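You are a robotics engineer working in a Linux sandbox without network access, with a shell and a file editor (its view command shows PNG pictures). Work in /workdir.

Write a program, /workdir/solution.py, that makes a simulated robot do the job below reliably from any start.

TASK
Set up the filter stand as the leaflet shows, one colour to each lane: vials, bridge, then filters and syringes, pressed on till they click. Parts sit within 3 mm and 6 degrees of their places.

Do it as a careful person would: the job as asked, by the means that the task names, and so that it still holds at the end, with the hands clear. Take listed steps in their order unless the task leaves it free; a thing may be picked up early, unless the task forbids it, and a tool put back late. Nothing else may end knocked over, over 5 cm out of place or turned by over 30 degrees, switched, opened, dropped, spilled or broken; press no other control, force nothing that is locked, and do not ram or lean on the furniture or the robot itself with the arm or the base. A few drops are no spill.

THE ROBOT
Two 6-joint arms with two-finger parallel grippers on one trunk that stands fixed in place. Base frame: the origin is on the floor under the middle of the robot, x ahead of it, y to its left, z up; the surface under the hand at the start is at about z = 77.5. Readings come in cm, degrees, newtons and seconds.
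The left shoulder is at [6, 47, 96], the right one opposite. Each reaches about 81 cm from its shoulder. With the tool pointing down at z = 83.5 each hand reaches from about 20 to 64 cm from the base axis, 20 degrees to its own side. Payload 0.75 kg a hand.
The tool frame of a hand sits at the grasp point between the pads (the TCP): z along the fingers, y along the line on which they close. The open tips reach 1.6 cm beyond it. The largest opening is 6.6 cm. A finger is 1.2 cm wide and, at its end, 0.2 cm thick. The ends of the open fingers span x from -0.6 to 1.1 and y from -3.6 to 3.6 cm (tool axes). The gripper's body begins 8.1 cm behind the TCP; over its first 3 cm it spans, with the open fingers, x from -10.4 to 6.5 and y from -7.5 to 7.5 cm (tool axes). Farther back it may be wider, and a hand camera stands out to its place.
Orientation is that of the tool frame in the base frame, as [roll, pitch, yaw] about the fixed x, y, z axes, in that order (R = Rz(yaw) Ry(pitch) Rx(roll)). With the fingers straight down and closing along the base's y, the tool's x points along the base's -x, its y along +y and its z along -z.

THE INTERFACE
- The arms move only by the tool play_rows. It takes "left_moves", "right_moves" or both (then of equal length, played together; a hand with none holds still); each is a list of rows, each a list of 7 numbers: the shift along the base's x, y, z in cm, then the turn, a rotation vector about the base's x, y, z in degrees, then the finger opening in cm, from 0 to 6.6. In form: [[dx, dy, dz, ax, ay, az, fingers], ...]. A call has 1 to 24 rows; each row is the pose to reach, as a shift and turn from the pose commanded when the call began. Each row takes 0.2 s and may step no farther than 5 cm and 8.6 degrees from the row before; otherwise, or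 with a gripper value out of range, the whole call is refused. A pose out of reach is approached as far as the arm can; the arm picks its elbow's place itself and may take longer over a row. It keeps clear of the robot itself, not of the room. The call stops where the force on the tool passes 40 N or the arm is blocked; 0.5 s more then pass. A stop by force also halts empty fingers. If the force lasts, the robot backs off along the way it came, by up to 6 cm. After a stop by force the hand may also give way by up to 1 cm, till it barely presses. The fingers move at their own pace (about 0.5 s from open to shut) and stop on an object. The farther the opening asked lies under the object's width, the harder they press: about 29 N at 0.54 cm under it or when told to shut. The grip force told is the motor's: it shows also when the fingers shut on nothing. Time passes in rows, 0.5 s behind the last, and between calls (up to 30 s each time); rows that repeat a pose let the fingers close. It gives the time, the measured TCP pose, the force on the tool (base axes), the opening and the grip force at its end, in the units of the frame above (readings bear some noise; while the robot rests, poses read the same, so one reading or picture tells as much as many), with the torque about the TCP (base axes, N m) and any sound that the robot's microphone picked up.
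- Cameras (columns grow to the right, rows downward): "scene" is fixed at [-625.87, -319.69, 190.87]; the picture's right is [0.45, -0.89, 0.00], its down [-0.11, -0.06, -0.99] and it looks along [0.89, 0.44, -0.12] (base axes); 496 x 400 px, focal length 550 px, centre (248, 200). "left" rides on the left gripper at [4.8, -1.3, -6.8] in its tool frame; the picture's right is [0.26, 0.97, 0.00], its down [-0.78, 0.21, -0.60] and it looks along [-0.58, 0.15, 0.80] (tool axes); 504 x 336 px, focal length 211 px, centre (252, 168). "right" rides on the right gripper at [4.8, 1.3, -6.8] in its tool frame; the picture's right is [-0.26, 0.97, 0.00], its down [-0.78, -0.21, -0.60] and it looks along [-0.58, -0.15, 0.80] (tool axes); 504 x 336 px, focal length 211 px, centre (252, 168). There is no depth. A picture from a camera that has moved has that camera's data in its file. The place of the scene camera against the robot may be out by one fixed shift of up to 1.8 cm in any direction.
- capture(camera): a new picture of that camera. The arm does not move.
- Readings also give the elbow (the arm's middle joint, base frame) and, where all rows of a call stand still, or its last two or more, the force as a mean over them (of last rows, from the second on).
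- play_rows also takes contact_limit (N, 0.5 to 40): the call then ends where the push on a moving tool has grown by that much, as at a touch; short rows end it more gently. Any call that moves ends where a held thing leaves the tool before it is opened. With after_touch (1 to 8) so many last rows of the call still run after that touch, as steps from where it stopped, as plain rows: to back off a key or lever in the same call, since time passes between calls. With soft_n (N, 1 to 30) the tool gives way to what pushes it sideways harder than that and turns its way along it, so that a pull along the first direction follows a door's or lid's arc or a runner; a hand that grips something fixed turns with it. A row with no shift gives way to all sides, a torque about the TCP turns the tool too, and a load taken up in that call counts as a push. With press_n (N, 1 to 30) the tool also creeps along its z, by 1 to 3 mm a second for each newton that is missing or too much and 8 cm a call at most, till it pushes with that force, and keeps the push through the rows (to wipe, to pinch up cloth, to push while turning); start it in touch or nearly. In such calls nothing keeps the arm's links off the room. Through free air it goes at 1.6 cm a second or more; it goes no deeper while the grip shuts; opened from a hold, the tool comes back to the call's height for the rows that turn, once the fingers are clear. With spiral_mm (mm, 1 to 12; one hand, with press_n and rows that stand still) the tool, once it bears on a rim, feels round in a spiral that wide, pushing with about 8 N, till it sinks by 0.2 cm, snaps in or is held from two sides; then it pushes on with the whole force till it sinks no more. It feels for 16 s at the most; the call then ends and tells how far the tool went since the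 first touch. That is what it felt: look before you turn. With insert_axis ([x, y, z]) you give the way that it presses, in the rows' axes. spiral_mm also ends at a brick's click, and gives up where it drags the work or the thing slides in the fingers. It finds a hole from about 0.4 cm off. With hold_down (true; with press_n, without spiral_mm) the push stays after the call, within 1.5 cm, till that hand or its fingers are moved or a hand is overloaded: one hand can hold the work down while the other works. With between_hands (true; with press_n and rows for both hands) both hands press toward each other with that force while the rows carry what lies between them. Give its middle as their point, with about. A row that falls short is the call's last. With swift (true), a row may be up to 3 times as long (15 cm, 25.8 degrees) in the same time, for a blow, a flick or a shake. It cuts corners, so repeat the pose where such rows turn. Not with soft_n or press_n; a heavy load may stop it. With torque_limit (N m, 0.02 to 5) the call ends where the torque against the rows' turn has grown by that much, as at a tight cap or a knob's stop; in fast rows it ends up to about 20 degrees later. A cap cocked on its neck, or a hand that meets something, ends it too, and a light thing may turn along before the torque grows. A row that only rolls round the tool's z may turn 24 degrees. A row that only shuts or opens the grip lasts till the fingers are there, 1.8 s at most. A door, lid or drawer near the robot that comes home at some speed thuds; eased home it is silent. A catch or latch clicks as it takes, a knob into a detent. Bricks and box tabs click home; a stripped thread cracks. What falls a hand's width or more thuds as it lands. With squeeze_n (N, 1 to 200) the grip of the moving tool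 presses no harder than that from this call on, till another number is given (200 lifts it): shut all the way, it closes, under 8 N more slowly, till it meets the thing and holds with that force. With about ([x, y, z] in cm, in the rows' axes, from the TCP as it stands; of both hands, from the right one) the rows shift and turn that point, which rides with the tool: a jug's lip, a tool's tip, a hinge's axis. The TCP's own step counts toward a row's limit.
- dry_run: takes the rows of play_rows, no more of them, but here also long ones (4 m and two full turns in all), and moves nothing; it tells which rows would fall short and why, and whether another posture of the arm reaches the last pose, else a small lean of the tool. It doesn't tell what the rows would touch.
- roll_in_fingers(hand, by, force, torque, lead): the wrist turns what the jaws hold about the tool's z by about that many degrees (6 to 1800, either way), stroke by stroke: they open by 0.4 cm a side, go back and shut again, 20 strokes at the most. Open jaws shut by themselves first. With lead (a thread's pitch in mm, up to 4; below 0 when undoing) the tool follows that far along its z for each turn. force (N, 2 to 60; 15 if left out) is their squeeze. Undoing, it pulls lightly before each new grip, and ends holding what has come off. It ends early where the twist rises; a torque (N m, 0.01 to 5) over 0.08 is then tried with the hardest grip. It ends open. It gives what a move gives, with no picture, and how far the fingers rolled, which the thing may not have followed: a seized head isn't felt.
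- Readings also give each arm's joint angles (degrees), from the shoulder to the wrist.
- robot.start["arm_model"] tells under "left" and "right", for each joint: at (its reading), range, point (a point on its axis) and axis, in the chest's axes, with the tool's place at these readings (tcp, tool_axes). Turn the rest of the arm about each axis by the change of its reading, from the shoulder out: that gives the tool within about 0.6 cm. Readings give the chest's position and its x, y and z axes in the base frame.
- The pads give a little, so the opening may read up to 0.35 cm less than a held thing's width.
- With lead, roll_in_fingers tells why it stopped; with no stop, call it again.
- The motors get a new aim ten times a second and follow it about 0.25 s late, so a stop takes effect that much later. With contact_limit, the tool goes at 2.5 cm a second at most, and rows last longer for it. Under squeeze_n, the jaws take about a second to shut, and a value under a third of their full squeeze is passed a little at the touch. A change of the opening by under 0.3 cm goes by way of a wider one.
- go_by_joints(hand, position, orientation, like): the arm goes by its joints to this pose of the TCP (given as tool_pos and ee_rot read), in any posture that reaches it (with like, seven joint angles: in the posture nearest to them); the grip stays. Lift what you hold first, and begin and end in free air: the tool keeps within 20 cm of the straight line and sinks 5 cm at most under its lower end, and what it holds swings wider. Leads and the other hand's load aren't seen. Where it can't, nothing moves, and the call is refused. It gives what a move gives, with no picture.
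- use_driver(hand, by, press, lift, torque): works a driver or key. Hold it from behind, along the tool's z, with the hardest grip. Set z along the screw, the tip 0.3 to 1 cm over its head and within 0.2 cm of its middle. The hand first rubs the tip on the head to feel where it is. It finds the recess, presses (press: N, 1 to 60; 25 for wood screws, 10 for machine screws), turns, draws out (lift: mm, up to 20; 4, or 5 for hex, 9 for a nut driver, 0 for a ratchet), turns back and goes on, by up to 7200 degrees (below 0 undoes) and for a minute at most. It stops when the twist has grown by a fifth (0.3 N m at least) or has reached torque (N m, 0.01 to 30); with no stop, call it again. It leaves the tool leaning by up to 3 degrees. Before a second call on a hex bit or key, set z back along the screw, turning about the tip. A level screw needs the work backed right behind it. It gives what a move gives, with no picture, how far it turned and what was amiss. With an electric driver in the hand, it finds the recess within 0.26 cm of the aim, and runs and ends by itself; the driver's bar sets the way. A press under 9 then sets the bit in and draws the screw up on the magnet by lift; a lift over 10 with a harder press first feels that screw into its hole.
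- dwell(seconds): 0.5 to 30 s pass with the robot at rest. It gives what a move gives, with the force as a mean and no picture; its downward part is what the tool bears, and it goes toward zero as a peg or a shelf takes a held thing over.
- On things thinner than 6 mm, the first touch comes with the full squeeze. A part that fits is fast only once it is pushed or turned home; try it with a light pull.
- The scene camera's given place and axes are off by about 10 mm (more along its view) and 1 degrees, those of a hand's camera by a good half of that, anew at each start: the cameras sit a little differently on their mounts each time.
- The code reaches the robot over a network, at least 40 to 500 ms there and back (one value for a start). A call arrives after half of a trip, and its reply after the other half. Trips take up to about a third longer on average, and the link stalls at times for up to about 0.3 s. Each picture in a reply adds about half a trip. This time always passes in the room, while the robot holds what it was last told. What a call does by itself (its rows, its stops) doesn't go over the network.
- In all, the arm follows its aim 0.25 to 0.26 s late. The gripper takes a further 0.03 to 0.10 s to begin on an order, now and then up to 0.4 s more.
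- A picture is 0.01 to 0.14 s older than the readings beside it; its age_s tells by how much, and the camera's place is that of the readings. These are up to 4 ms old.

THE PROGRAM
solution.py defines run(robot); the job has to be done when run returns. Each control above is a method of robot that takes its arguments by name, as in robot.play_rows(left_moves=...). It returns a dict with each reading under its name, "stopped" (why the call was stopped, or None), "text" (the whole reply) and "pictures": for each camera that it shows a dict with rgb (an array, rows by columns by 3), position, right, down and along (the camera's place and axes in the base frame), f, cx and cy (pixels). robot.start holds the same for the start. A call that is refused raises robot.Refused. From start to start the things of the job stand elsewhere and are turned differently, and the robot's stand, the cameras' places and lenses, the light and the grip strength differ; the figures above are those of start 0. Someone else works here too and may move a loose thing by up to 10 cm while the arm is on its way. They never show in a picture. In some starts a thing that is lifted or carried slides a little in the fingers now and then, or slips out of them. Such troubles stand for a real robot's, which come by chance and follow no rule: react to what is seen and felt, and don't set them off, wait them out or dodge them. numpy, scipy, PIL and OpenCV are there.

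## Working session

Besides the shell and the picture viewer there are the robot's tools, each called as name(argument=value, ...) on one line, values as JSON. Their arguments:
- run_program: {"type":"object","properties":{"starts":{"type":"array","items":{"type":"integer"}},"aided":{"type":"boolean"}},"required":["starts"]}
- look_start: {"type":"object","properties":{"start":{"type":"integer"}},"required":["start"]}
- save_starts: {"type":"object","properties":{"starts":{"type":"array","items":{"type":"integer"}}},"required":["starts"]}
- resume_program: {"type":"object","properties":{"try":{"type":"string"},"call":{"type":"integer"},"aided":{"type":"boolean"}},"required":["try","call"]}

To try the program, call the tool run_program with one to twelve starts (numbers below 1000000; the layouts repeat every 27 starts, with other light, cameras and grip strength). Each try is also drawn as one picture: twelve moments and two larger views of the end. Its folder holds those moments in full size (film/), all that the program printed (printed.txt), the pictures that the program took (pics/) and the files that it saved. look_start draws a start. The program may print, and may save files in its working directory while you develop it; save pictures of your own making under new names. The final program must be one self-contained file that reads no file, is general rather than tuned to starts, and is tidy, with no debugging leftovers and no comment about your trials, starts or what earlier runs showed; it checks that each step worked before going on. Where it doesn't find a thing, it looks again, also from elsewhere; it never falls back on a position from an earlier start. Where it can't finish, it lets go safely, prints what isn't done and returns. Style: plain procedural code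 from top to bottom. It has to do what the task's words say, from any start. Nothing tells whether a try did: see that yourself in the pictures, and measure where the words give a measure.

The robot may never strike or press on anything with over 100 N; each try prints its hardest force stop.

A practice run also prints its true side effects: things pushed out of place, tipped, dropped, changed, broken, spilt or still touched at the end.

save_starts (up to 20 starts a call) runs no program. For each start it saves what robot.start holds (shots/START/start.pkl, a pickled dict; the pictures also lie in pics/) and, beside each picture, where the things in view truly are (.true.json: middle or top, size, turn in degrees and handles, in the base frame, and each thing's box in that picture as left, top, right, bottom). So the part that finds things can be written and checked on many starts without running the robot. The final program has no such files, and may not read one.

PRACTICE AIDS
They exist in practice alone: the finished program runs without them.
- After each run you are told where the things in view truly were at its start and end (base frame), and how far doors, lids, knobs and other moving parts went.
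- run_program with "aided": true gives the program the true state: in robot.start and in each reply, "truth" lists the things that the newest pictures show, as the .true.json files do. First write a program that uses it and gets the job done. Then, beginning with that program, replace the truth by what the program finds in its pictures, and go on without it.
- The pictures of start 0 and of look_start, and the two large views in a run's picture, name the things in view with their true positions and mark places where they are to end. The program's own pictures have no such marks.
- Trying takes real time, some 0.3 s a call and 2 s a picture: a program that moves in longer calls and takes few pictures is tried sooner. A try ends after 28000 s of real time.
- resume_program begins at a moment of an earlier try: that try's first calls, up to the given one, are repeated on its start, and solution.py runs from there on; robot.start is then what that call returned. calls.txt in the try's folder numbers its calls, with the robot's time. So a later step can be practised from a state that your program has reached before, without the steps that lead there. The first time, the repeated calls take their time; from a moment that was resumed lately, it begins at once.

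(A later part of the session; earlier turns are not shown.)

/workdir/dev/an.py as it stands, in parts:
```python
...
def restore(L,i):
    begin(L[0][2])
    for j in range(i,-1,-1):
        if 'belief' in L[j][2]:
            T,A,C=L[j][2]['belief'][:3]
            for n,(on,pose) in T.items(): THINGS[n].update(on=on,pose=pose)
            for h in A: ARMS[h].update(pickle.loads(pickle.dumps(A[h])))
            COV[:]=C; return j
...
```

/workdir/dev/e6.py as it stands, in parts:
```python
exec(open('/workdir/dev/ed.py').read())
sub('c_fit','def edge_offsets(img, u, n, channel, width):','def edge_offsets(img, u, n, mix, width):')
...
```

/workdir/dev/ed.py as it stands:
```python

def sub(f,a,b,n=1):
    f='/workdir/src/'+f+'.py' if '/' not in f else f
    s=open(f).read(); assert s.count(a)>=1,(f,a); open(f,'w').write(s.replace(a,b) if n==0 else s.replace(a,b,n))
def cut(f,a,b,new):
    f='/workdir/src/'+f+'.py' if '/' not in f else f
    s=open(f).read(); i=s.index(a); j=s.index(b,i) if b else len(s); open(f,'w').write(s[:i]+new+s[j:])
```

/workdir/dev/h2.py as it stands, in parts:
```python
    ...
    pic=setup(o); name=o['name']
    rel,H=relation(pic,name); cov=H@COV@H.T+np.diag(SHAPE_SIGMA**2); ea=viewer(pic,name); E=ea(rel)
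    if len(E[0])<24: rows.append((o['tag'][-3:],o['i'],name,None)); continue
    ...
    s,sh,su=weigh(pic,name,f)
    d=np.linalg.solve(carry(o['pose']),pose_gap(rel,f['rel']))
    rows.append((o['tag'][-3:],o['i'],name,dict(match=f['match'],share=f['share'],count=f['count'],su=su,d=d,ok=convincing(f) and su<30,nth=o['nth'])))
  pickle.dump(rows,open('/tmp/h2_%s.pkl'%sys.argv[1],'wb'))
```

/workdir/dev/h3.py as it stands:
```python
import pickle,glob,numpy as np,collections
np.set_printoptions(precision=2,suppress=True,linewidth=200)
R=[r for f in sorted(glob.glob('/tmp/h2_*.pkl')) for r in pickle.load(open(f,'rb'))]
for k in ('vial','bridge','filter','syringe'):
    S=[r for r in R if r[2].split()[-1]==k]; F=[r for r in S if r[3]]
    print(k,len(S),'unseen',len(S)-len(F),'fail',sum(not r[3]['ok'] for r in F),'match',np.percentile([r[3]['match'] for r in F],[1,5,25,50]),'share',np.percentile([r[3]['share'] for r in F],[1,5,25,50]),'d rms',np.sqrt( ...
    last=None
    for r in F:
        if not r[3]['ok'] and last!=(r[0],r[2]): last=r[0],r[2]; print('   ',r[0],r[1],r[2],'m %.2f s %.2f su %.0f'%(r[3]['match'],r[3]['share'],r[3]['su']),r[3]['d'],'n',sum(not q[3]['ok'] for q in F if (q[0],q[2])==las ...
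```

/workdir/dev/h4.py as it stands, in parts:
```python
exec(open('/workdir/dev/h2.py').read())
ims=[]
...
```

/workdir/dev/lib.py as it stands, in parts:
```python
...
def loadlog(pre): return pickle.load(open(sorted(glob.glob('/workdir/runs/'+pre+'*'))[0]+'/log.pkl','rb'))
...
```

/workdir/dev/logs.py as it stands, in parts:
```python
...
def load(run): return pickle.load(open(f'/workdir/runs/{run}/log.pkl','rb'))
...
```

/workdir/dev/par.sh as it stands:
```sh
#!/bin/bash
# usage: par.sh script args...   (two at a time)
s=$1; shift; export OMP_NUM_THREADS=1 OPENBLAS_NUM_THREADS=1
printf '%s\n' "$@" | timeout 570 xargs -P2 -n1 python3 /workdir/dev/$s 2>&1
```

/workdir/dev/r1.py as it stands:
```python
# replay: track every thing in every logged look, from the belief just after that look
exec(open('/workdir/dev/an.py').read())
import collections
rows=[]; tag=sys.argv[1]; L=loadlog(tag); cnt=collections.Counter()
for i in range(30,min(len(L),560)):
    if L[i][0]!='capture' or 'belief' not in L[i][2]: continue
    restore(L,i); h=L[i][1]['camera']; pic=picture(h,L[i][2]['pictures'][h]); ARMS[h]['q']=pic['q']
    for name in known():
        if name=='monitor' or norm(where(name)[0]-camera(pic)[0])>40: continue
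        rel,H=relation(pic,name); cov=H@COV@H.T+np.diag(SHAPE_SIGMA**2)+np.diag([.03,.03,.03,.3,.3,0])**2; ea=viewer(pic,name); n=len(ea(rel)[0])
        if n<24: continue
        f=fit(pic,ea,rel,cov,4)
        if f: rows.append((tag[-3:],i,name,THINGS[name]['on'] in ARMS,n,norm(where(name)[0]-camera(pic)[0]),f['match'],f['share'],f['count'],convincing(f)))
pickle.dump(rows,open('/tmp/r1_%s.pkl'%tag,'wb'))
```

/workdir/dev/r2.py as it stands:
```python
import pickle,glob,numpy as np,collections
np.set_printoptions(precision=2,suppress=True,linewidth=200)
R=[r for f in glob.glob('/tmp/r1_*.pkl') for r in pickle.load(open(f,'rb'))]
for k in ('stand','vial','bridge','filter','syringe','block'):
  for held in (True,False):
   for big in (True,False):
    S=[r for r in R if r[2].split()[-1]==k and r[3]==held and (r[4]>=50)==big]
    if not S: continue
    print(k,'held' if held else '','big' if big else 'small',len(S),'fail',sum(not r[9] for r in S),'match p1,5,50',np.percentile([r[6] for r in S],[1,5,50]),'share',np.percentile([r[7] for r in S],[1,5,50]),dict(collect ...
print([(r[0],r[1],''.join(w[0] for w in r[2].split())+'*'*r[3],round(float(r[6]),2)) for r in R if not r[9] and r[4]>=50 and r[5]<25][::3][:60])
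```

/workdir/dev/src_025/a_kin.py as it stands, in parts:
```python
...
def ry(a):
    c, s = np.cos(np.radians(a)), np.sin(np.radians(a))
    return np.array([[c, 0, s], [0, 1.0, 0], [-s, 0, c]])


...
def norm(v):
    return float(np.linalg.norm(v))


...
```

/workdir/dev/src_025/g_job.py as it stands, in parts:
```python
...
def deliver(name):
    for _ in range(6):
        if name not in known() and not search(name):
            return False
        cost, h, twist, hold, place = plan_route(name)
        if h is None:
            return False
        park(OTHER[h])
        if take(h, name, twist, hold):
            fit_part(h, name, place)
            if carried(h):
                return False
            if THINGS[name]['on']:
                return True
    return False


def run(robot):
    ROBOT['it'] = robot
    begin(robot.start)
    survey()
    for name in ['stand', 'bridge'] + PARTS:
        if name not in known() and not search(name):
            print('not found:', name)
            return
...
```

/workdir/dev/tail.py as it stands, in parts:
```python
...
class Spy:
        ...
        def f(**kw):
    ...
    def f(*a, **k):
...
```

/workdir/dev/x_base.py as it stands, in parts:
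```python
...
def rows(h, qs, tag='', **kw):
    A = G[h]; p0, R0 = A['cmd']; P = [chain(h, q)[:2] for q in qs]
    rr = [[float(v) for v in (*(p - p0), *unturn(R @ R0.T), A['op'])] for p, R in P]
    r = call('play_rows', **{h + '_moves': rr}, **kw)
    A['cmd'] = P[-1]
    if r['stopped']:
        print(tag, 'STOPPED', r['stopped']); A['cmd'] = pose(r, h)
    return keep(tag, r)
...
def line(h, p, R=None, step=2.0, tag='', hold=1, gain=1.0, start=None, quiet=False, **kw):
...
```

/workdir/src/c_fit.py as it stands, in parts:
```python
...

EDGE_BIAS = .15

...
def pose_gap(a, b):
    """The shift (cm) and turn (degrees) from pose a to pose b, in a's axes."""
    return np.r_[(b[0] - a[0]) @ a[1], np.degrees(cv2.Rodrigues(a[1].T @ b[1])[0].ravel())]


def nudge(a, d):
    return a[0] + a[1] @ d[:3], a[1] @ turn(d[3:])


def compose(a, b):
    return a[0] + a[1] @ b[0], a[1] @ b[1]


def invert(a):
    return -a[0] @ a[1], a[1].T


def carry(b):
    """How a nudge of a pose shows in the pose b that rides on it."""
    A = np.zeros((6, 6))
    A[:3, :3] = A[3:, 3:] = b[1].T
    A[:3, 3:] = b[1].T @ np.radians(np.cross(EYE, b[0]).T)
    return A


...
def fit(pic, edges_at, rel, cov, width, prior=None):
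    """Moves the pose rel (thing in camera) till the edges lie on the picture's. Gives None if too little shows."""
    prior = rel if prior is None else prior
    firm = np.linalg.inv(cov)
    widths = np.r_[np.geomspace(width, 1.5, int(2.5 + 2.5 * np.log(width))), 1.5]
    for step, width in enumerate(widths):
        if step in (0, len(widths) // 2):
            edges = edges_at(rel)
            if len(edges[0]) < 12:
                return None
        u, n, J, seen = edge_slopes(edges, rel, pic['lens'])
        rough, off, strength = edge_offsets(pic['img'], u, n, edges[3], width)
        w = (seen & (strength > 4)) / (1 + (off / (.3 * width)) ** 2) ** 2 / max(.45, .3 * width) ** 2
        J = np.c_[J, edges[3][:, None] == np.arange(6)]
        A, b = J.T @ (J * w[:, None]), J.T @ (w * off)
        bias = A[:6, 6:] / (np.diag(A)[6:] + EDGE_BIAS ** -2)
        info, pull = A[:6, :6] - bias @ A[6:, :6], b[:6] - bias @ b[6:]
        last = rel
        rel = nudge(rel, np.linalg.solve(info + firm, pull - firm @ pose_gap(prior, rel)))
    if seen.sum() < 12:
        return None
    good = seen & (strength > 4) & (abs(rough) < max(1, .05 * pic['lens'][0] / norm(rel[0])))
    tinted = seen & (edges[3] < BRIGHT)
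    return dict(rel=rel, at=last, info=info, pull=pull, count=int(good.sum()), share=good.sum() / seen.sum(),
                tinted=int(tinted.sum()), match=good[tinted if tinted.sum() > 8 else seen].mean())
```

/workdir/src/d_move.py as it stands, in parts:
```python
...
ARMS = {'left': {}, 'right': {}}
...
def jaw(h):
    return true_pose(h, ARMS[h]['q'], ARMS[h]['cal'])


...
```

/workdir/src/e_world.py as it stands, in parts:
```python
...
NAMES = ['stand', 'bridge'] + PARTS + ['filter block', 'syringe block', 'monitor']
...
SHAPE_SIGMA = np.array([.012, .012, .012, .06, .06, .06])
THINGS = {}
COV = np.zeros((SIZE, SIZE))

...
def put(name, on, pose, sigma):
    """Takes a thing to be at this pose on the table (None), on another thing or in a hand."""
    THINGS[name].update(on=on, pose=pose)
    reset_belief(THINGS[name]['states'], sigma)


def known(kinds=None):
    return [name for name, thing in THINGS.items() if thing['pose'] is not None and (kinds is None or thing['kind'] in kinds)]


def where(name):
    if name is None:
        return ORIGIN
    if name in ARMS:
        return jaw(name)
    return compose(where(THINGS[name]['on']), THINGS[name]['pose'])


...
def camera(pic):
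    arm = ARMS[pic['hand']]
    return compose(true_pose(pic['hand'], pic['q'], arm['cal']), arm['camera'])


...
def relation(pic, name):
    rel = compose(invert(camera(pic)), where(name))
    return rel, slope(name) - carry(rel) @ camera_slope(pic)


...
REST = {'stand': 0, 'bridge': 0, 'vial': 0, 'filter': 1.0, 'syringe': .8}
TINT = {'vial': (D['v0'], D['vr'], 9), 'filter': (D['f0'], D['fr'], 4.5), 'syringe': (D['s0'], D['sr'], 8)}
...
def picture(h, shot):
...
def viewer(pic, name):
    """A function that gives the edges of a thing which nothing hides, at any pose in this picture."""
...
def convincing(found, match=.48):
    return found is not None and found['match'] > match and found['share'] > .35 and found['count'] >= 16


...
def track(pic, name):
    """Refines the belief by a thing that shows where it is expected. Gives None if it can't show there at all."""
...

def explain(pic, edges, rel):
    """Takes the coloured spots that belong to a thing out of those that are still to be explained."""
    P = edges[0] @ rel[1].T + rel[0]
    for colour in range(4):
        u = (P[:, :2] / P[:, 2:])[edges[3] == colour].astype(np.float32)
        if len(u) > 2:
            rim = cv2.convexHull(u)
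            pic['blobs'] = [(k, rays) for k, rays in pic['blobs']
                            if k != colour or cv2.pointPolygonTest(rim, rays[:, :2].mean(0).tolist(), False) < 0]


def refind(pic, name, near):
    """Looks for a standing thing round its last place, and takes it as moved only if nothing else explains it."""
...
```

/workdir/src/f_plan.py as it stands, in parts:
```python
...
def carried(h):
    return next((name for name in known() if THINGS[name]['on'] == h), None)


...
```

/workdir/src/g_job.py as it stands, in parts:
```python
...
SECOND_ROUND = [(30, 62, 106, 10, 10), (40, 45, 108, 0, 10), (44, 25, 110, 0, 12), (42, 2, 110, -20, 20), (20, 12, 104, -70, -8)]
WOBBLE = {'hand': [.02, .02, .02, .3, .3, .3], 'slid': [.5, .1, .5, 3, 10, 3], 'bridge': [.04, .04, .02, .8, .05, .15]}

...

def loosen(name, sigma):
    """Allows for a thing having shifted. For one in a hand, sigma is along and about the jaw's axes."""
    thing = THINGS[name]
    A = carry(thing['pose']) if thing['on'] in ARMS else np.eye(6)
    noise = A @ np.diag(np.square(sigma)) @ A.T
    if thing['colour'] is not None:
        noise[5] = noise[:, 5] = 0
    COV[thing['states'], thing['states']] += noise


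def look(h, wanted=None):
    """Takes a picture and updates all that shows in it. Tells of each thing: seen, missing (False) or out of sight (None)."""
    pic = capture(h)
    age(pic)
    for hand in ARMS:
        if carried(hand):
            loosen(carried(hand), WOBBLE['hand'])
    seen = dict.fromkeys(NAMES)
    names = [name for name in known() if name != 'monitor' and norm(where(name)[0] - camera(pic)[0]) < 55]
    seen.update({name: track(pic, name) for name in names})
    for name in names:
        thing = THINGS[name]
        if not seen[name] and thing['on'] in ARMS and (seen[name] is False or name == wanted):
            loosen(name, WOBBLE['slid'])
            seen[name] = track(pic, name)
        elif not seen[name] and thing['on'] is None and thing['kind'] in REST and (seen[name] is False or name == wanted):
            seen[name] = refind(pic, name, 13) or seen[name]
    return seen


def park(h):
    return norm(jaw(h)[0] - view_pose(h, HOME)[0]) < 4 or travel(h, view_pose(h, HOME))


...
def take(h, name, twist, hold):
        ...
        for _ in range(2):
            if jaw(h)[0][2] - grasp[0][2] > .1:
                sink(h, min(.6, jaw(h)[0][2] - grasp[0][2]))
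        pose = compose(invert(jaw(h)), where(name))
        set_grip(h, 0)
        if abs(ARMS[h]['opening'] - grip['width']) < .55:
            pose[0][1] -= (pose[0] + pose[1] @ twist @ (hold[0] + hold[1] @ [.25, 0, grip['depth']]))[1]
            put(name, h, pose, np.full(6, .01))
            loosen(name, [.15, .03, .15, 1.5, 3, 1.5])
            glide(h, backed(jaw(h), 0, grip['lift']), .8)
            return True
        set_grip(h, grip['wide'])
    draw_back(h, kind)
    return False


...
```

View /workdir/view/a.png

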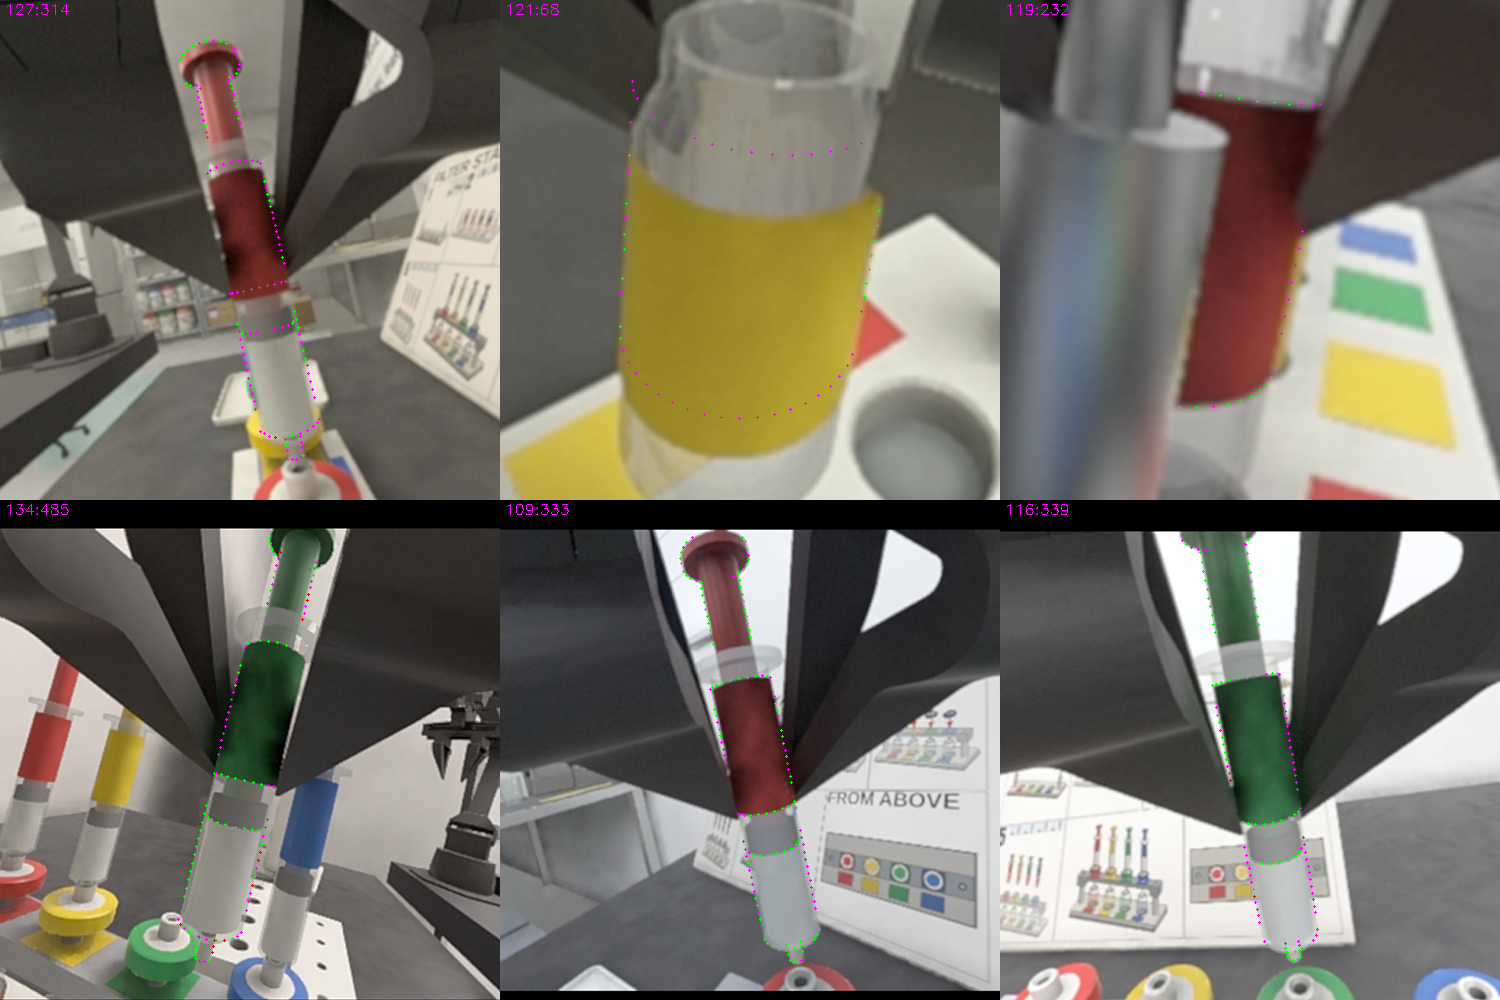

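```bash
cd /workdir && cat > /tmp/e.py <<'EOF'
exec(open('/workdir/dev/ed.py').read())
sub('e_world','''def known(kinds=None):''','''def loosen(name, sigma):
    """Allows for a thing having shifted. For one in a hand, sigma is along and about the jaw's axes."""
    thing = THINGS[name]
    A = carry(thing['pose']) if thing['on'] in ARMS else np.eye(6)
    noise = A @ np.diag(np.square(sigma)) @ A.T
    if thing['colour'] is not None:
        noise[5] = noise[:, 5] = 0
    COV[thing['states'], thing['states']] += noise


def known(kinds=None):''')
cut('g_job','def loosen(','def look(','')
sub('e_world','''def explain(pic''','''def notice_slip(pic, name):
    """Moves the belief if a part shows clearly better as slid in the fingers, or swung about their closing line."""
    thing, edges_at = THINGS[name], viewer(pic, name)
    hand, A = invert(ARMS[thing['on']]['camera']), carry(thing['pose'])
    down = -jaw(thing['on'])[1][2] * [1, 0, 1]

    def slid(drop, angle, sigma):
        rel = compose(hand, compose((drop * down, ry(angle)), thing['pose']))
        return fit(pic, edges_at, rel, A @ np.diag(np.square(sigma)) @ A.T + np.diag(SHAPE_SIGMA ** 2), 6)
    still = slid(0, 0, GRIPPED)
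    angles = (0,) if convincing(still) else (0, -8, 8, -16, 16, -26, 26, -38, 38)
    fits = filter(convincing, (slid(drop, angle, SLIPPED) for drop in (0, .4, -.4, .8, 1.3) for angle in angles))
    best = max(fits, key=lambda found: found['count'], default=None)
    if best and best['count'] > 1.15 * (still['count'] if still else 0) + 4:
        put(name, thing['on'], compose(invert(hand), best['rel']), SHAPE_SIGMA)
        loosen(name, GRIPPED)


def explain(pic''')
sub('e_world','''THINGS = {}
''','''GRIPPED, SLIPPED = [.15, .03, .15, 1.5, 3, 1.5], [.4, .05, .4, 2, 8, 2]
THINGS = {}
''')
sub('g_job','''            loosen(name, [.15, .03, .15, 1.5, 3, 1.5])''','''            loosen(name, GRIPPED)''')
sub('g_job',"""'slid': [.5, .1, .5, 3, 10, 3], ""","")
cut('g_job','    for hand in ARMS:\n        if carried(hand):','def park','''    if carried(h):
        loosen(carried(h), WOBBLE['hand'])
        notice_slip(pic, carried(h))
    seen = dict.fromkeys(NAMES)
    names = [name for name in known() if name != 'monitor' and norm(where(name)[0] - camera(pic)[0]) < 55]
    seen.update({name: track(pic, name) for name in names})
    for name in names:
        thing = THINGS[name]
        if not seen[name] and thing['on'] is None and thing['kind'] in REST and (seen[name] is False or name == wanted):
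            seen[name] = refind(pic, name, 13) or seen[name]
    return seen


''')
sub('/workdir/dev/h2.py',"    rel,H=relation(pic,name); cov=H@COV@H.T+np.diag(SHAPE_SIGMA**2); ea=viewer(pic,name); E=ea(rel)","    rel0=relation(pic,name)[0]; t0=time.time(); notice_slip(pic,name); dt=time.time()-t0\n    rel,H=relation(pic,name); cov=H@COV@H.T+np.diag(SHAPE_SIGMA**2); ea=viewer(pic,name); E=ea(rel)")
sub('/workdir/dev/h2.py',"pose_gap(rel,f['rel']))","pose_gap(rel0,f['rel']))")
sub('/workdir/dev/h2.py',"nth=o['nth']","nth=o['nth'],dt=dt,slip=THINGS[name]['pose'] is not o['pose']")
EOF
python3 /tmp/e.py; cat >> dev/h3.py <<'EOF'
print('time',np.percentile([r[3]['dt'] for r in R if r[3]],[50,90,100]))
for r in R:
    if r[3] and r[3]['slip']: print('slip',r[0],r[1],r[2],'m %.2f'%r[3]['match'],r[3]['d'])
EOF
dev/par.sh h2.py $(ls runs|grep ^027); python3 dev/h3.py
```

```text
vial 172 unseen 1 fail 4 match [0.53 0.56 0.71 0.76] share [0.53 0.56 0.71 0.76] d rms [0.1  0.02 0.08 0.3  0.75 0.22]
    119 232 red vial m 0.56 s 0.56 su 0 [-0.09  0.   -0.02  0.07 -0.2  -0.07] n 3 of 25
    121 164 red vial m 0.71 s 0.71 su 0 [-0.03 -0.01 -0.05  0.32  0.46 -0.23] n 1 of 4
bridge 70 unseen 0 fail 0 match [0.65 0.69 0.81 0.88] share [0.66 0.68 0.77 0.82] d rms [0.07 0.01 0.06 0.36 1.44 0.19]
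filter 99 unseen 0 fail 0 match [0.61 0.64 0.72 0.78] share [0.61 0.64 0.72 0.78] d rms [0.07 0.03 0.07 1.1  0.38 0.87]
syringe 261 unseen 0 fail 5 match [0.47 0.57 0.66 0.72] share [0.42 0.52 0.63 0.69] d rms [0.07 0.03 0.05 0.47 0.99 0.64]
    127 314 red syringe m 0.45 s 0.45 su 0 [ 0.3   0.02  0.13 -0.04 -1.6   0.04] n 4 of 8
    134 485 green syringe m 0.47 s 0.51 su 2 [ 0.08 -0.04 -0.11 -0.04 -0.27  0.06] n 1 of 16
time [0.05 0.07 0.47]
slip 115 44 yellow vial m 0.72 [ 0.25 -0.04  0.01 -0.   -3.4   0.03]
slip 115 46 yellow vial m 0.60 [ 0.26 -0.04 -0.01  0.07 -3.48 -0.03]
slip 115 374 blue syringe m 0.78 [ 0.02 -0.01 -0.14  0.23 -7.42 -0.26]
slip 116 283 green filter m 0.74 [-0.1   0.   -0.01 -0.41  1.    0.18]
slip 118 243 green filter m 0.85 [-0.11  0.1  -0.16  3.64  0.08 -1.67]
slip 121 44 yellow vial m 0.67 [ 0.36 -0.01  0.04  0.33 -2.11 -0.14]
slip 121 46 yellow vial m 0.74 [ 0.35 -0.    0.07  0.35 -1.83 -0.22]
slip 121 68 yellow vial m 0.68 [ 0.54 -0.01  0.36 -0.07 -0.63  0.04]
slip 121 70 yellow vial m 0.71 [ 0.54 -0.01  0.4   0.01 -0.36 -0.02]
slip 122 357 blue filter m 0.73 [-0.1   0.09 -0.09  3.44  0.13 -3.12]
slip 122 359 blue filter m 0.61 [-0.09  0.1  -0.1   3.59  0.35 -3.21]
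slip 127 165 bridge m 0.73 [-0.02  0.01 -0.02 -0.65  0.14  0.19]
slip 127 314 red syringe m 0.45 [ 0.3   0.02  0.13 -0.04 -1.6   0.04]
slip 127 316 red syringe m 0.50 [ 0.42  0.01  0.2   0.13 -1.68 -0.25]
slip 127 320 red syringe m 0.47 [ 0.43  0.    0.2   0.08 -1.56 -0.16]
```

```bash
cd /workdir && dev/par.sh r1.py $(ls runs|grep ^027); python3 dev/r2.py
```

```text
stand  big 416 fail 12 match p1,5,50 [0.43 0.54 0.77] share [0.53 0.61 0.76] {'121': 6, '127': 1, '119': 3, '122': 2}
stand  small 124 fail 3 match p1,5,50 [0.32 0.56 0.9 ] share [0.49 0.65 0.89] {'109': 1, '122': 2}
vial held big 187 fail 2 match p1,5,50 [0.5  0.56 0.76] share [0.5  0.56 0.76] {'122': 2}
vial held small 46 fail 2 match p1,5,50 [0.56 0.61 0.73] share [0.56 0.61 0.73] {'119': 2}
vial  big 614 fail 2 match p1,5,50 [0.5  0.57 0.72] share [0.5  0.57 0.72] {'116': 1, '112': 1}
vial  small 384 fail 25 match p1,5,50 [0.46 0.51 0.7 ] share [0.46 0.51 0.7 ] {'131': 2, '115': 3, '116': 2, '109': 3, '121': 3, '114': 1, '127': 3, '119': 1, '118': 1, '122': 6}
bridge held big 126 fail 0 match p1,5,50 [0.64 0.74 0.9 ] share [0.67 0.68 0.82] {}
bridge  big 335 fail 1 match p1,5,50 [0.51 0.64 0.85] share [0.49 0.59 0.79] {'134': 1}
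bridge  small 139 fail 10 match p1,5,50 [0.28 0.59 0.88] share [0.28 0.58 0.79] {'131': 1, '115': 3, '114': 1, '134': 5}
filter held big 92 fail 0 match p1,5,50 [0.6  0.63 0.77] share [0.6  0.63 0.77] {}
filter  big 1079 fail 50 match p1,5,50 [0.07 0.49 0.69] share [0.07 0.49 0.69] {'115': 1, '116': 5, '109': 2, '121': 7, '114': 5, '112': 19, '118': 4, '134': 4, '122': 3}
filter  small 439 fail 56 match p1,5,50 [0.   0.39 0.69] share [0.   0.39 0.69] {'131': 1, '116': 4, '109': 1, '121': 11, '114': 3, '127': 2, '119': 8, '112': 15, '118': 9, '122': 2}
syringe held big 493 fail 67 match p1,5,50 [0.09 0.32 0.67] share [0.13 0.3  0.62] {'115': 26, '127': 8, '112': 13, '134': 20}
syringe held small 1 fail 0 match p1,5,50 [0.63 0.63 0.63] share [0.64 0.64 0.64] {}
syringe  big 802 fail 23 match p1,5,50 [0.43 0.54 0.75] share [0.43 0.54 0.75] {'116': 1, '109': 1, '127': 2, '119': 6, '118': 9, '134': 1, '122': 3}
syringe  small 569 fail 32 match p1,5,50 [0.11 0.51 0.77] share [0.11 0.51 0.77] {'116': 7, '109': 1, '114': 2, '127': 4, '119': 8, '118': 5, '134': 3, '122': 2}
block  big 632 fail 17 match p1,5,50 [0.05 0.57 0.83] share [0.05 0.57 0.83] {'109': 1, '127': 1, '118': 10, '134': 4, '122': 1}
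block  small 207 fail 10 match p1,5,50 [0.14 0.51 0.85] share [0.14 0.51 0.85] {'115': 1, '109': 5, '127': 1, '118': 2, '122': 1}
[('115', 393, 'bs*', 0.45), ('115', 399, 'bs*', 0.41), ('115', 405, 'bs*', 0.37), ('115', 411, 'bs*', 0.4), ('115', 417, 'bs*', 0.38), ('115', 423, 'bs*', 0.45), ('115', 429, 'bs*', 0.36), ('115', 435, 'bs*', 0.33), ('115', 441, 'bs*', 0.37), ('109', 395, 'ys', 0.46), ('121', 196, 's', 0.47), ('114', 482, 'bf', 0.05), ('114', 554, 'bf', 0.04), ('127', 318, 'rs*', 0.43), ('127', 324, 'rs*', 0.36), ('127', 330, 'rs*', 0.45), ('119', 189, 's', 0.44), ('112', 349, 'bf', 0.1), ('112', 382, 'bf', 0.03), ('112', 423, 'bs*', 0.1), ('112', 429, 'bs*', 0.08), ('112', 435, 'bs*', 0.11), ('112', 441, 'bs*', 0.07), ('112', 550, 'bf', 0.03), ('118', 467, 'sb', 0.01), ('118', 519, 'sb', 0.0), ('134', 475, 'gs*', 0.47), ('134', 503, 'gs*', 0.29), ('134', 509, 'gs*', 0.16), ('134', 515, 'gs*', 0.29), ('134', 521, 'gs*', 0.35), ('134', 527, 'gs*', 0.28), ('134', 531, 'sb', 0.02), ('134', 535, 'gs*', 0.32), ('122', 208, 's', 0.44)]
```

```bash
cd /workdir && cat > /tmp/e.py <<'EOF'
exec(open('/workdir/dev/ed.py').read())
sub('c_fit','EDGE_BIAS = .15','EDGE_BIAS, FAINTEST = .15, 4')
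sub('c_fit','strength > 4','strength > FAINTEST',0)
EOF
python3 /tmp/e.py; cat > dev/r3.py <<'EOF'
# true poses against decoys, for several strength thresholds
exec(open('/workdir/dev/an.py').read())
rng=np.random.default_rng(0); rows=[]; tag=sys.argv[1]; L=loadlog(tag)
caps=[i for i in range(30,min(len(L),400)) if L[i][0]=='capture' and 'belief' in L[i][2]]
for i in caps[::2]:
    restore(L,i); h=L[i][1]['camera']; pic=picture(h,L[i][2]['pictures'][h]); ARMS[h]['q']=pic['q']
    for name in known(TINT):
        if norm(where(name)[0]-camera(pic)[0])>25 or THINGS[name]['on'] in ARMS: continue
        rel,H=relation(pic,name); cov=H@COV@H.T+np.diag(SHAPE_SIGMA**2)+np.diag([.03,.03,.03,.3,.3,0])**2; ea=viewer(pic,name)
        if len(ea(rel)[0])<24: continue
        a=rng.uniform(0,6.28); out=[]
        for d in (0,.5,3):
            r=nudge(rel,np.array([d*np.cos(a),d*np.sin(a),0,0,0,0])); o=[]
            for FAINTEST in (4,3,2.2):
                f=fit(pic,ea,r,cov,4); o.append(f['match'] if f else np.nan)
            out.append(o)
        rows.append((name.split()[1],out))
pickle.dump(rows,open('/tmp/r3_%s.pkl'%tag,'wb'))
EOF
dev/par.sh r3.py $(ls runs|grep ^027); python3 - <<'EOF'
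import pickle,glob,numpy as np
np.set_printoptions(precision=2,suppress=True,linewidth=200)
R=[r for f in glob.glob('/tmp/r3_*.pkl') for r in pickle.load(open(f,'rb'))]
for k in ('vial','filter','syringe'):
    A=np.array([r[1] for r in R if r[0]==k]); print(k,len(A))
    for j,t in enumerate((4,3,2.2)): print('  thr',t,'true p2,5,25',np.nanpercentile(A[:,0,j],[2,5,25]),'5mm p50,90,98',np.nanpercentile(A[:,1,j],[50,90,98]),'3cm',np.nanpercentile(A[:,2,j],[50,90,98,100]))
EOF
```

```text
vial 305
  thr 4 true p2,5,25 [0.5  0.54 0.63] 5mm p50,90,98 [0.06 0.21 0.36] 3cm [0.   0.08 0.14 0.26]
  thr 3 true p2,5,25 [0.49 0.54 0.64] 5mm p50,90,98 [0.07 0.22 0.36] 3cm [0.01 0.1  0.17 0.24]
  thr 2.2 true p2,5,25 [0.5  0.54 0.64] 5mm p50,90,98 [0.08 0.22 0.36] 3cm [0.02 0.12 0.24 0.28]
filter 329
  thr 4 true p2,5,25 [0.47 0.53 0.62] 5mm p50,90,98 [0.07 0.15 0.27] 3cm [0.03 0.11 0.19 0.26]
  thr 3 true p2,5,25 [0.47 0.53 0.63] 5mm p50,90,98 [0.08 0.16 0.28] 3cm [0.03 0.12 0.2  0.32]
  thr 2.2 true p2,5,25 [0.47 0.53 0.63] 5mm p50,90,98 [0.1  0.18 0.3 ] 3cm [0.05 0.15 0.2  0.37]
syringe 198
  thr 4 true p2,5,25 [0.49 0.54 0.68] 5mm p50,90,98 [0.11 0.44 0.71] 3cm [0.02 0.15 0.34 0.55]
  thr 3 true p2,5,25 [0.49 0.54 0.68] 5mm p50,90,98 [0.13 0.44 0.72] 3cm [0.04 0.16 0.32 0.55]
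  thr 2.2 true p2,5,25 [0.49 0.54 0.68] 5mm p50,90,98 [0.14 0.44 0.72] 3cm [0.06 0.19 0.37 0.55]
```

```bash
cd /workdir && cat dev/x15.py dev/x16.py dev/x17.py; for r in 034 035 036; do cat runs/${r}_*/trace.txt | cut -c1-200; done
```

```text
def run(robot):
    resume(robot, '027_start112', 309)
    h, name = 'right', 'blue syringe'; place = seat(name); g = seat_pose(place); A = rz(bearing(g[0] - shoulder(h)))
    def st():
        p = where(name); r = LOG[-1][2]
        T = [(x['centre'], x['tilt']) for x in r.get('truth', []) if x['name'] in ('disc filter', 'sample syringe') and norm(np.array(x['centre'][:2]) - g[0][:2]) < 3]
        e = (ARMS[h]['q'] - ARMS[h]['command'] - friction(h, ARMS[h]['q'])[0])[:3]
        return '%s e%s %s Fz%.0f gf%.0f %s' % (np.r_[(p[0] - g[0]) @ A, np.degrees(p[1][:, 2] @ A)[:2]], e[1:2], str(T).replace(' ', ''), r.get(h + '_wrist_force', [0, 0, 0])[2], r.get(h + '_finger_force', 0), SOUNDS)
    R = where(name)[1]; twist = rz(bearing((g[1].T @ R)[:, 0]))
    def jaws(rise): return backed(applied(seat_pose(place), twist, invert(THINGS[name]['pose'])), 0, rise)
    def down_to(z):
        glide(h, jaws(3), .6); glide(h, swung(h, jaws(0), 1.5), .6)
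        for _ in range(10):
            if where(name)[0][2] - g[0][2] < z + .1: break
            if where(name)[0][2] - g[0][2] > .85: centre(h, THINGS[name]['pose'][0], g[0] + .72 * UP, .07)
            sink(h, .25)
    def press(n):
        for _ in range(n):
            if not SOUNDS: sink(h, .2); print('   press', st())
    SOUNDS.clear()
    print('fast press'); down_to(.35); print(st())
    play(h, [ARMS[h]['command'] + [0, 1.0, 0, 0, 0, 0]] * 2); print('  fast', st())
    if not SOUNDS:
        print('drop'); down_to(1.6); centre(h, THINGS[name]['pose'][0], g[0] + 1.5 * UP, .05); print(st())
        set_grip(h, 3.2); print('  open', st())

def run(robot):
    resume(robot, '027_start131', 308)
    h, name = 'right', 'red syringe'; place = seat(name); g = seat_pose(place); A = rz(bearing(g[0] - shoulder(h)))
    def st():
        p = where(name); r = LOG[-1][2]
        T = [(x['centre'], x['tilt']) for x in r.get('truth', []) if x['name'] in ('disc filter', 'sample syringe') and norm(np.array(x['centre'][:2]) - g[0][:2]) < 3]
        e = (ARMS[h]['q'] - ARMS[h]['command'] - friction(h, ARMS[h]['q'])[0])[:3]
        return '%s e%s %s Fz%.0f gf%.0f %s' % (np.r_[(p[0] - g[0]) @ A, np.degrees(p[1][:, 2] @ A)[:2]], e[1:2], str(T).replace(' ', ''), r.get(h + '_wrist_force', [0, 0, 0])[2], r.get(h + '_finger_force', 0), SOUNDS)
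    R = where(name)[1]; twist = rz(bearing((g[1].T @ R)[:, 0]))
    def jaws(rise): return backed(applied(seat_pose(place), twist, invert(THINGS[name]['pose'])), 0, rise)
    def down_to(z):
        glide(h, jaws(3), .6); glide(h, swung(h, jaws(0), 1.5), .6)
        for _ in range(10):
            if where(name)[0][2] - g[0][2] < z + .1: break
            if where(name)[0][2] - g[0][2] > .85: centre(h, THINGS[name]['pose'][0], g[0] + .72 * UP, .07)
            sink(h, .25)
    def press(n):
        for _ in range(n):
            if not SOUNDS: sink(h, .2); print('   press', st())
    capture(h)
    for k in range(5):
        SOUNDS.clear()
        down_to(.3); print(st())
        SOUNDS.clear(); press(5)
        if 'snap' not in SOUNDS: break

def run(robot):
    resume(robot, '027_start131', 308)
    h, name = 'right', 'red syringe'; place = seat(name); g = seat_pose(place); A = rz(bearing(g[0] - shoulder(h)))
    def st():
        p = where(name); r = LOG[-1][2]
        T = [(x['centre'], x['tilt']) for x in r.get('truth', []) if x['name'] in ('disc filter', 'sample syringe') and norm(np.array(x['centre'][:2]) - g[0][:2]) < 3]
        e = (ARMS[h]['q'] - ARMS[h]['command'] - friction(h, ARMS[h]['q'])[0])[:3]
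        return '%s e%s %s Fz%.0f gf%.0f %s' % (np.r_[(p[0] - g[0]) @ A, np.degrees(p[1][:, 2] @ A)[:2]], e[1:2], str(T).replace(' ', ''), r.get(h + '_wrist_force', [0, 0, 0])[2], r.get(h + '_finger_force', 0), SOUNDS)
    R = where(name)[1]; twist = rz(bearing((g[1].T @ R)[:, 0]))
    def jaws(rise): return backed(applied(seat_pose(place), twist, invert(THINGS[name]['pose'])), 0, rise)
    def down_to(z):
        glide(h, jaws(3), .6); glide(h, swung(h, jaws(0), 1.5), .6)
        for _ in range(10):
            if where(name)[0][2] - g[0][2] < z + .1: break
            if where(name)[0][2] - g[0][2] > .85: centre(h, THINGS[name]['pose'][0], g[0] + .72 * UP, .07)
            sink(h, .25)
    def press(n):
        for _ in range(n):
            if not SOUNDS: sink(h, .2); print('   press', st())
    capture(h)
    down_to(.3); print(st()); SOUNDS.clear()
    press(4)
    for _ in range(8):
        if not SOUNDS: sink(h, .4); print('   hard', st())
    if SOUNDS: return
    down_to(.25); print('again', st())
    az = bearing(np.cross(jaw(h)[1][:, 1], UP))
    let_go(h, name, place); print(look(h)['red filter'], st())
    name = 'red filter'; place = seat(name); g = seat_pose(place)
    hold = hold_pose('filter', 57); twist = rz(az - bearing(where(name)[1][:, 0]))
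    grasp = applied(where(name), twist, hold)
    ARMS[h]['grip'] = 4.3
    glide(h, backed(grasp, 4, 1), .8); print(look(h)['red filter'])
    grasp = applied(where(name), twist, hold)
    near, above = backed(grasp, 1, .4), backed(grasp, 0, .25)
    follow(h, straight(h, jaw(h), near, 1) + straight(h, near, above, .4))
    centre(h, np.zeros(3), grasp[0], .12)
    for _ in range(2):
        if jaw(h)[0][2] - grasp[0][2] > .1: sink(h, min(.6, jaw(h)[0][2] - grasp[0][2]))
    pose = compose(invert(jaw(h)), where(name)); set_grip(h, 0); put(name, h, pose, np.full(6, .01)); print('grip', st())
    SOUNDS.clear()
    press(7)
    set_grip(h, 4.1); draw_back(h, 'filter'); print(st())
  0 resumed 027_start112 309 pos diff [0.028284271247456274, 0.024494897427828358]
  0 resumed 027_start131 308 pos diff [0.020000000000010232, 0.031622776601685366]
  2    !! play_rows None pop 
  0 resumed 027_start131 308 pos diff [0.020000000000010232, 0.031622776601685366]
  2    !! play_rows None pop 
 52 look right -> rf rs
 54 look right -> b rf yf rs
 59    !! play_rows None snap 
 61    !! play_rows None pop 
 62    !! play_rows None snap 
```

```bash
cd /workdir && cat > dev/d12.py <<'EOF'
exec(open('/workdir/dev/an.py').read())
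tag=sys.argv[1]; L=loadlog(tag); out=[]; n=0; held=set(); last={}
for i,(k,kw,r) in enumerate(L):
    if k=='capture' or k=='start': continue
    st=r.get('state',{}); n+=len(set(st)-held); held=set(st)
    for h in ARMS:
        op=r[h+'_opening']
        if st and h+'_moves' in kw and kw[h+'_moves'][-1][6]==0 and op<.5 and last.get(h,0)>.5: out.append((i,list(st),op))
        last[h]=op
    if r.get('heard') and 'snap' not in r['heard']: out.append((i,r['heard']))
print(tag,'carries',n,out)
EOF
dev/par.sh d12.py $(ls runs|grep '^02[2357]'); for r in 119 122; do grep -v "plan_route\|best_order" runs/027_start$r/trace.txt | grep "deliver\|search\|!!\|FAIL\|False\|put" | grep -v "None$"| sed 's/  */ /g' | cut -c1-80 | head -90 | tr '\n' '|'; echo; done
```

```text
022_start37 carries 0 []
022_start33 carries 0 []
023_start27 carries 0 []
023_start29 carries 0 []
023_start31 carries 0 []
023_start34 carries 0 []
023_start35 carries 0 []
023_start38 carries 0 []
023_start40 carries 0 []
023_start45 carries 0 []
023_start49 carries 0 []
023_start51 carries 0 []
025_start55 carries 3 []
025_start56 carries 2 []
025_start58 carries 0 []
025_start60 carries 0 []
025_start73 carries 1 []
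027_start109 carries 17 [(868, 'thud, thud, thud, thud'), (1147, 'thud, thud, thud'), (1401, 'thud')]
027_start112 carries 13 []
027_start114 carries 13 []
027_start115 carries 14 []
027_start116 carries 15 [(979, 'thud'), (1018, 'pop')]
027_start118 carries 13 [(727, 'thud, thud'), (1464, ['yellow syringe'], 0.0), (1464, 'thud'), (2254, ['red syringe'], 0.0), (2254, 'thud, thud')]
027_start119 carries 19 []
027_start121 carries 13 []
027_start122 carries 12 []
027_start127 carries 11 []
027_start131 carries 13 []
027_start134 carries 15 [(867, ['green syringe'], 0.0), (867, 'thud'), (868, 'thud')]
 32 deliver blue vial| 58 deliver green vial| 81 deliver yellow vial|118 fit_part -> False|118 put_away left yellow vial|131 deliver yellow vial|157 deliver red vial|195 fit_part -> False|195 put_away left red vial|205 deliver red vial|244 fit_part -> False|244 put_away left red vial|255 deliver red vial|293 fit_part -> False|293 put_away left red vial|304 deliver red vial|331 deliver bridge|350 search stand|354 search -> True|360 search stand|364 search -> True|370 search stand|374 search -> True|380 search stand|384 search -> True|390 search stand|394 search -> True|400 search stand|404 search -> True|410 search stand|414 search -> True|414 fit_part -> False|414 put_away right bridge|421 deliver bridge|436 search stand|440 search -> True|446 search stand|450 search -> True|456 search stand|460 search -> True|466 search stand|470 search -> True|476 search stand|480 search -> True|486 search stand|490 search -> True|496 search stand|500 search -> True|500 fit_part -> False|500 put_away right bridge|507 deliver bridge|522 lower right bridge 0.35 -> False|530 set_down -> False|546 deliver red filter|571 !! play_rows None snap |574 deliver yellow filter|596 !! play_rows None snap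 |599 deliver green filter|625 !! play_rows None snap |628 deliver blue filter|653 !! play_rows None snap |656 deliver green syringe|681 !! play_rows None snap |684 deliver yellow syringe|710 !! play_rows None snap, pop |711 lower right yellow syringe 1.27 -> False|719 snap_in -> False|728 lower right yellow syringe 1.27 -> False|746 snap_in -> False|755 lower right yellow syringe 1.27 -> False|768 snap_in -> False|777 lower right yellow syringe 1.27 -> False|791 snap_in -> False|800 lower right yellow syringe 1.27 -> False|810 snap_in -> False|819 lower right yellow syringe 1.27 -> False|833 snap_in -> False|842 lower right yellow syringe 1.27 -> False|858 snap_in -> False|859 fit_part -> False|859 put_away right yellow syringe|887 fit_part -> False|915 fit_part -> False|916 search yellow syringe|951 travel FAILED left [ 42. 2. 110.]|960 travel FAILED right [ 42. -2. 110.]|962 search -> False|962 search yellow syringe|997 travel FAILED left [ 42. 2. 110.]|1006 travel FAILED right [ 42. -2. 110.]|
 32 deliver red vial| 80 deliver blue vial|110 deliver green vial|154 fit_part -> False|154 put_away left green vial|174 deliver green vial|210 fit_part -> False|210 put_away left green vial|217 deliver yellow vial|254 fit_part -> False|254 put_away left yellow vial|262 deliver yellow vial|294 deliver green vial|319 deliver bridge|343 deliver blue filter|372 !! play_rows None snap |375 deliver green filter|397 !! play_rows None snap |400 deliver red filter|429 !! play_rows None snap |432 deliver yellow filter|461 !! play_rows None snap |464 deliver green syringe|469 take -> False|469 deliver green syringe|473 take -> False|473 deliver blue syringe|477 take -> False|477 deliver blue syringe|481 take -> False|481 deliver yellow syringe|485 take -> False|485 deliver yellow syringe|489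 take -> False|489 deliver red syringe|493 take -> False|493 deliver red syringe|497 take -> False|497 deliver green syringe|501 take -> False|501 deliver green syringe|505 take -> False|505 deliver blue syringe|509 take -> False|509 deliver red syringe|513 take -> False|513 deliver blue syringe|517 take -> False|517 deliver yellow syringe|523 take -> False|523 deliver yellow syringe|527 take -> False|527 deliver red syringe|531 take -> False|531 deliver green syringe|535 take -> False|535 deliver blue syringe|539 take -> False|539 deliver yellow syringe|543 take -> False|543 deliver red syringe|547 take -> False|
```

```bash
cd /workdir && s(){ grep -v "plan_route\|best_order" runs/027_start$1/trace.txt | awk -v a=$2 -v b=$3 '$1>=a && $1<=b' | sed 's/  */ /g; s/look right/lr/; s/look left/ll/' | tr '\n' '|'; echo; echo; }; s 119 81 135; s 119 331 366; s 119 505 546; s 122 32 80; s 122 110 176; s 122 217 256
```

```text
 81 fit_part -> True| 81 deliver -> None| 81 deliver yellow vial| 82 take left yellow vial| 83 ll yellow vial -> s rv yv gv! bv| 85 ll yellow vial -> s rv yv gv! bv| 90 take -> True| 90 fit_part left yellow vial| 91 ll stand -> s yv gv bv rf yf! gf! bf ys! bs! fb| 93 ll yellow vial -> s yv! gv bv rf! yf gf bf! ys gs bs fb| 95 ll stand -> s yv gv bv rf yf! gf! bf! fb| 97 ll yellow vial -> s yv! gv bv rf! gf bf ys gs! bs fb| 99 ll stand -> s yv gv bv rf yf gf! bf ys! bs! fb|101 ll yellow vial -> s yv! gv bv rf yf gf bf! ys gs bs fb|103 ll stand -> s yv! gv bv rf yf! gf! bf! ys! gs! bs! fb|105 ll yellow vial -> s yv! gv bv rf yf gf bf ys gs! bs fb|107 ll stand -> s yv gv bv rf yf! gf! bf! ys! bs fb|109 ll yellow vial -> s yv! gv bv rf yf gf bf ys gs! bs fb|111 ll stand -> s yv gv bv rf yf! gf! bf ys! bs! fb|113 ll yellow vial -> s yv! gv bv rf! yf gf bf ys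 gs bs fb|115 ll stand -> s yv gv bv rf yf! gf bf! ys! bs fb|117 ll yellow vial -> s yv! gv bv rf! yf gf bf! ys gs! bs fb|118 fit_part -> False|118 put_away left yellow vial|118 fit_part left yellow vial|120 ll yellow vial -> s yv! gf gs bs fb|123 ll yellow vial -> s yv gf gs bs fb|124 set_down left yellow vial 0.0 -> True|130 ll yellow vial -> s yv gv bv rf! gf! bf! ys! gs bs fb sb|131 fit_part -> True|131 put_away -> None|131 deliver -> None|131 deliver yellow vial|132 take right yellow vial|133 lr yellow vial -> yv bv|135 lr yellow vial -> yv bv|

331 fit_part -> True|331 deliver -> None|331 deliver bridge|332 take right bridge|333 lr bridge -> s b bv gf|335 lr bridge -> s b gf|343 take -> True|343 fit_part right bridge|345 lr stand -> b rf gf bf rs fb sb|347 lr stand -> b gf rs ys sb|349 lr stand -> b rf yf gf bf rs fb sb|350 search stand|351 lr stand -> b rf gf rs fb|353 lr stand -> s b rv yv gv gf|354 search -> True|355 lr stand -> b rf gf rs ys fb sb|357 lr stand -> b rf gf rs ys fb sb|359 lr stand -> b rf yf gf bf rs fb sb|360 search stand|361 lr stand -> b rf gf bf rs fb|363 lr stand -> s b rv yv gv gf|364 search -> True|365 lr stand -> b rf gf rs ys fb sb|

506 lr bridge -> s b rv yv gv bv yf bf fb sb|507 fit_part -> True|507 put_away -> None|507 deliver -> None|507 deliver bridge|507 take right bridge|509 lr bridge -> b|511 lr bridge -> b|516 take -> True|516 fit_part right bridge|519 lr stand -> s b gv gf|521 lr bridge -> s b gf|522 set_down right bridge 3.0|522 lower right bridge 0.35 -> False|530 set_down -> False|532 lr stand -> s b gv gf|534 lr bridge -> s b gf|535 set_down right bridge 3.0|535 lower right bridge 0.35 -> True|543 set_down -> True|545 lr bridge -> s b gf|546 fit_part -> True|546 deliver -> None|546 deliver red filter|546 take right red filter|

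 32 deliver red vial| 32 take left red vial| 34 ll red vial -> rv yv gv| 36 ll red vial -> rv yv gv| 41 take -> True| 41 fit_part left red vial| 43 ll stand -> s rv rf! gf! bf! fb| 45 ll red vial -> s rv! rf! gf! bf! fb| 47 ll stand -> s rv! rf! gf! bf! fb| 49 ll red vial -> s rv! rf! gf! bf! fb!| 51 ll stand -> s rv rf! gf! bf! fb| 53 ll red vial -> s rv! rf! gf! bf! fb!| 55 ll stand -> s rv! rf! gf! bf! fb| 57 ll red vial -> s rv! rf! gf! bf! fb!| 59 ll stand -> s rv rf! gf! bf! fb| 61 ll red vial -> s rv! rf! gf! bf! fb!| 63 ll stand -> s rv rf! gf! bf! fb| 65 ll red vial -> s rv rf! gf! bf! fb!| 66 set_down left red vial 1.25| 66 lower left red vial 0.35 -> True| 77 set_down -> True| 79 ll red vial -> s rv rf! gf! bf! fb| 80 fit_part -> True| 80 deliver -> None| 80 deliver blue vial| 80 take left blue vial|

110 fit_part -> True|110 deliver -> None|110 deliver green vial|110 take left green vial|112 ll green vial -> s b rv gv bv gs|114 ll green vial -> s b rv! gv bv gs|119 take -> True|119 fit_part left green vial|121 ll stand -> s gv! bv ys gs bs sb|123 ll green vial -> s gv! bv gs sb|125 ll stand -> s rv! gv! bv gs sb|127 ll green vial -> s gv! bv|129 ll stand -> s! rv! gv! bv gs sb|131 ll stand -> s rv gv! bv gs! bs sb|133 ll green vial -> s gv! bv|135 ll stand -> s! rv! gv! bv gs sb|137 ll stand -> s rv gv! bv gs! bs sb|139 ll green vial -> s gv! bv|141 ll stand -> s gv bv ys gs bs sb|143 ll green vial -> s gv! bv gs sb|145 ll stand -> s rv! gv! bv gs sb|147 ll green vial -> s gv! bv|149 ll stand -> s! rv gv! bv gs sb|151 ll stand -> s rv! gv! bv gs bs sb|153 ll green vial -> s gv! bv|154 fit_part -> False|154 put_away left green vial|154 fit_part left green vial|157 ll green vial -> s b gv! bv|160 ll green vial -> s b gv! bv|163 ll green vial -> s b gv! bv|166 ll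 green vial -> s b gv! bv|169 ll green vial -> s b gv bv|170 set_down left green vial 0.0 -> True|173 ll green vial -> s b gv bv fb|174 fit_part -> True|174 put_away -> None|174 deliver -> None|174 deliver green vial|174 take left green vial|175 ll green vial -> s b gv bv rf gf! bf! rs! ys! gs bs fb sb|

217 fit_part -> True|217 put_away -> None|217 deliver -> None|217 deliver yellow vial|217 take left yellow vial|218 ll yellow vial -> s rv yv gv! bv!|220 ll yellow vial -> s rv yv bv!|225 take -> True|225 fit_part left yellow vial|227 ll stand -> s yv bv sb|229 ll yellow vial -> s rv yv! gv sb!|231 ll stand -> s yv bv sb|233 ll yellow vial -> s rv yv! gv|235 ll stand -> s yv bv sb|237 ll yellow vial -> s rv! yv! gv sb!|239 ll stand -> s yv! bv sb|241 ll yellow vial -> s rv yv! gv|243 ll stand -> s yv bv sb|245 ll yellow vial -> s yv! gv sb!|247 ll stand -> s yv bv sb|249 ll yellow vial -> s yv! gv sb!|251 ll stand -> s yv bv sb|253 ll yellow vial -> s rv yv! gv|254 fit_part -> False|254 put_away left yellow vial|254 fit_part left yellow vial|256 ll yellow vial -> s rv yv gv bv|
```

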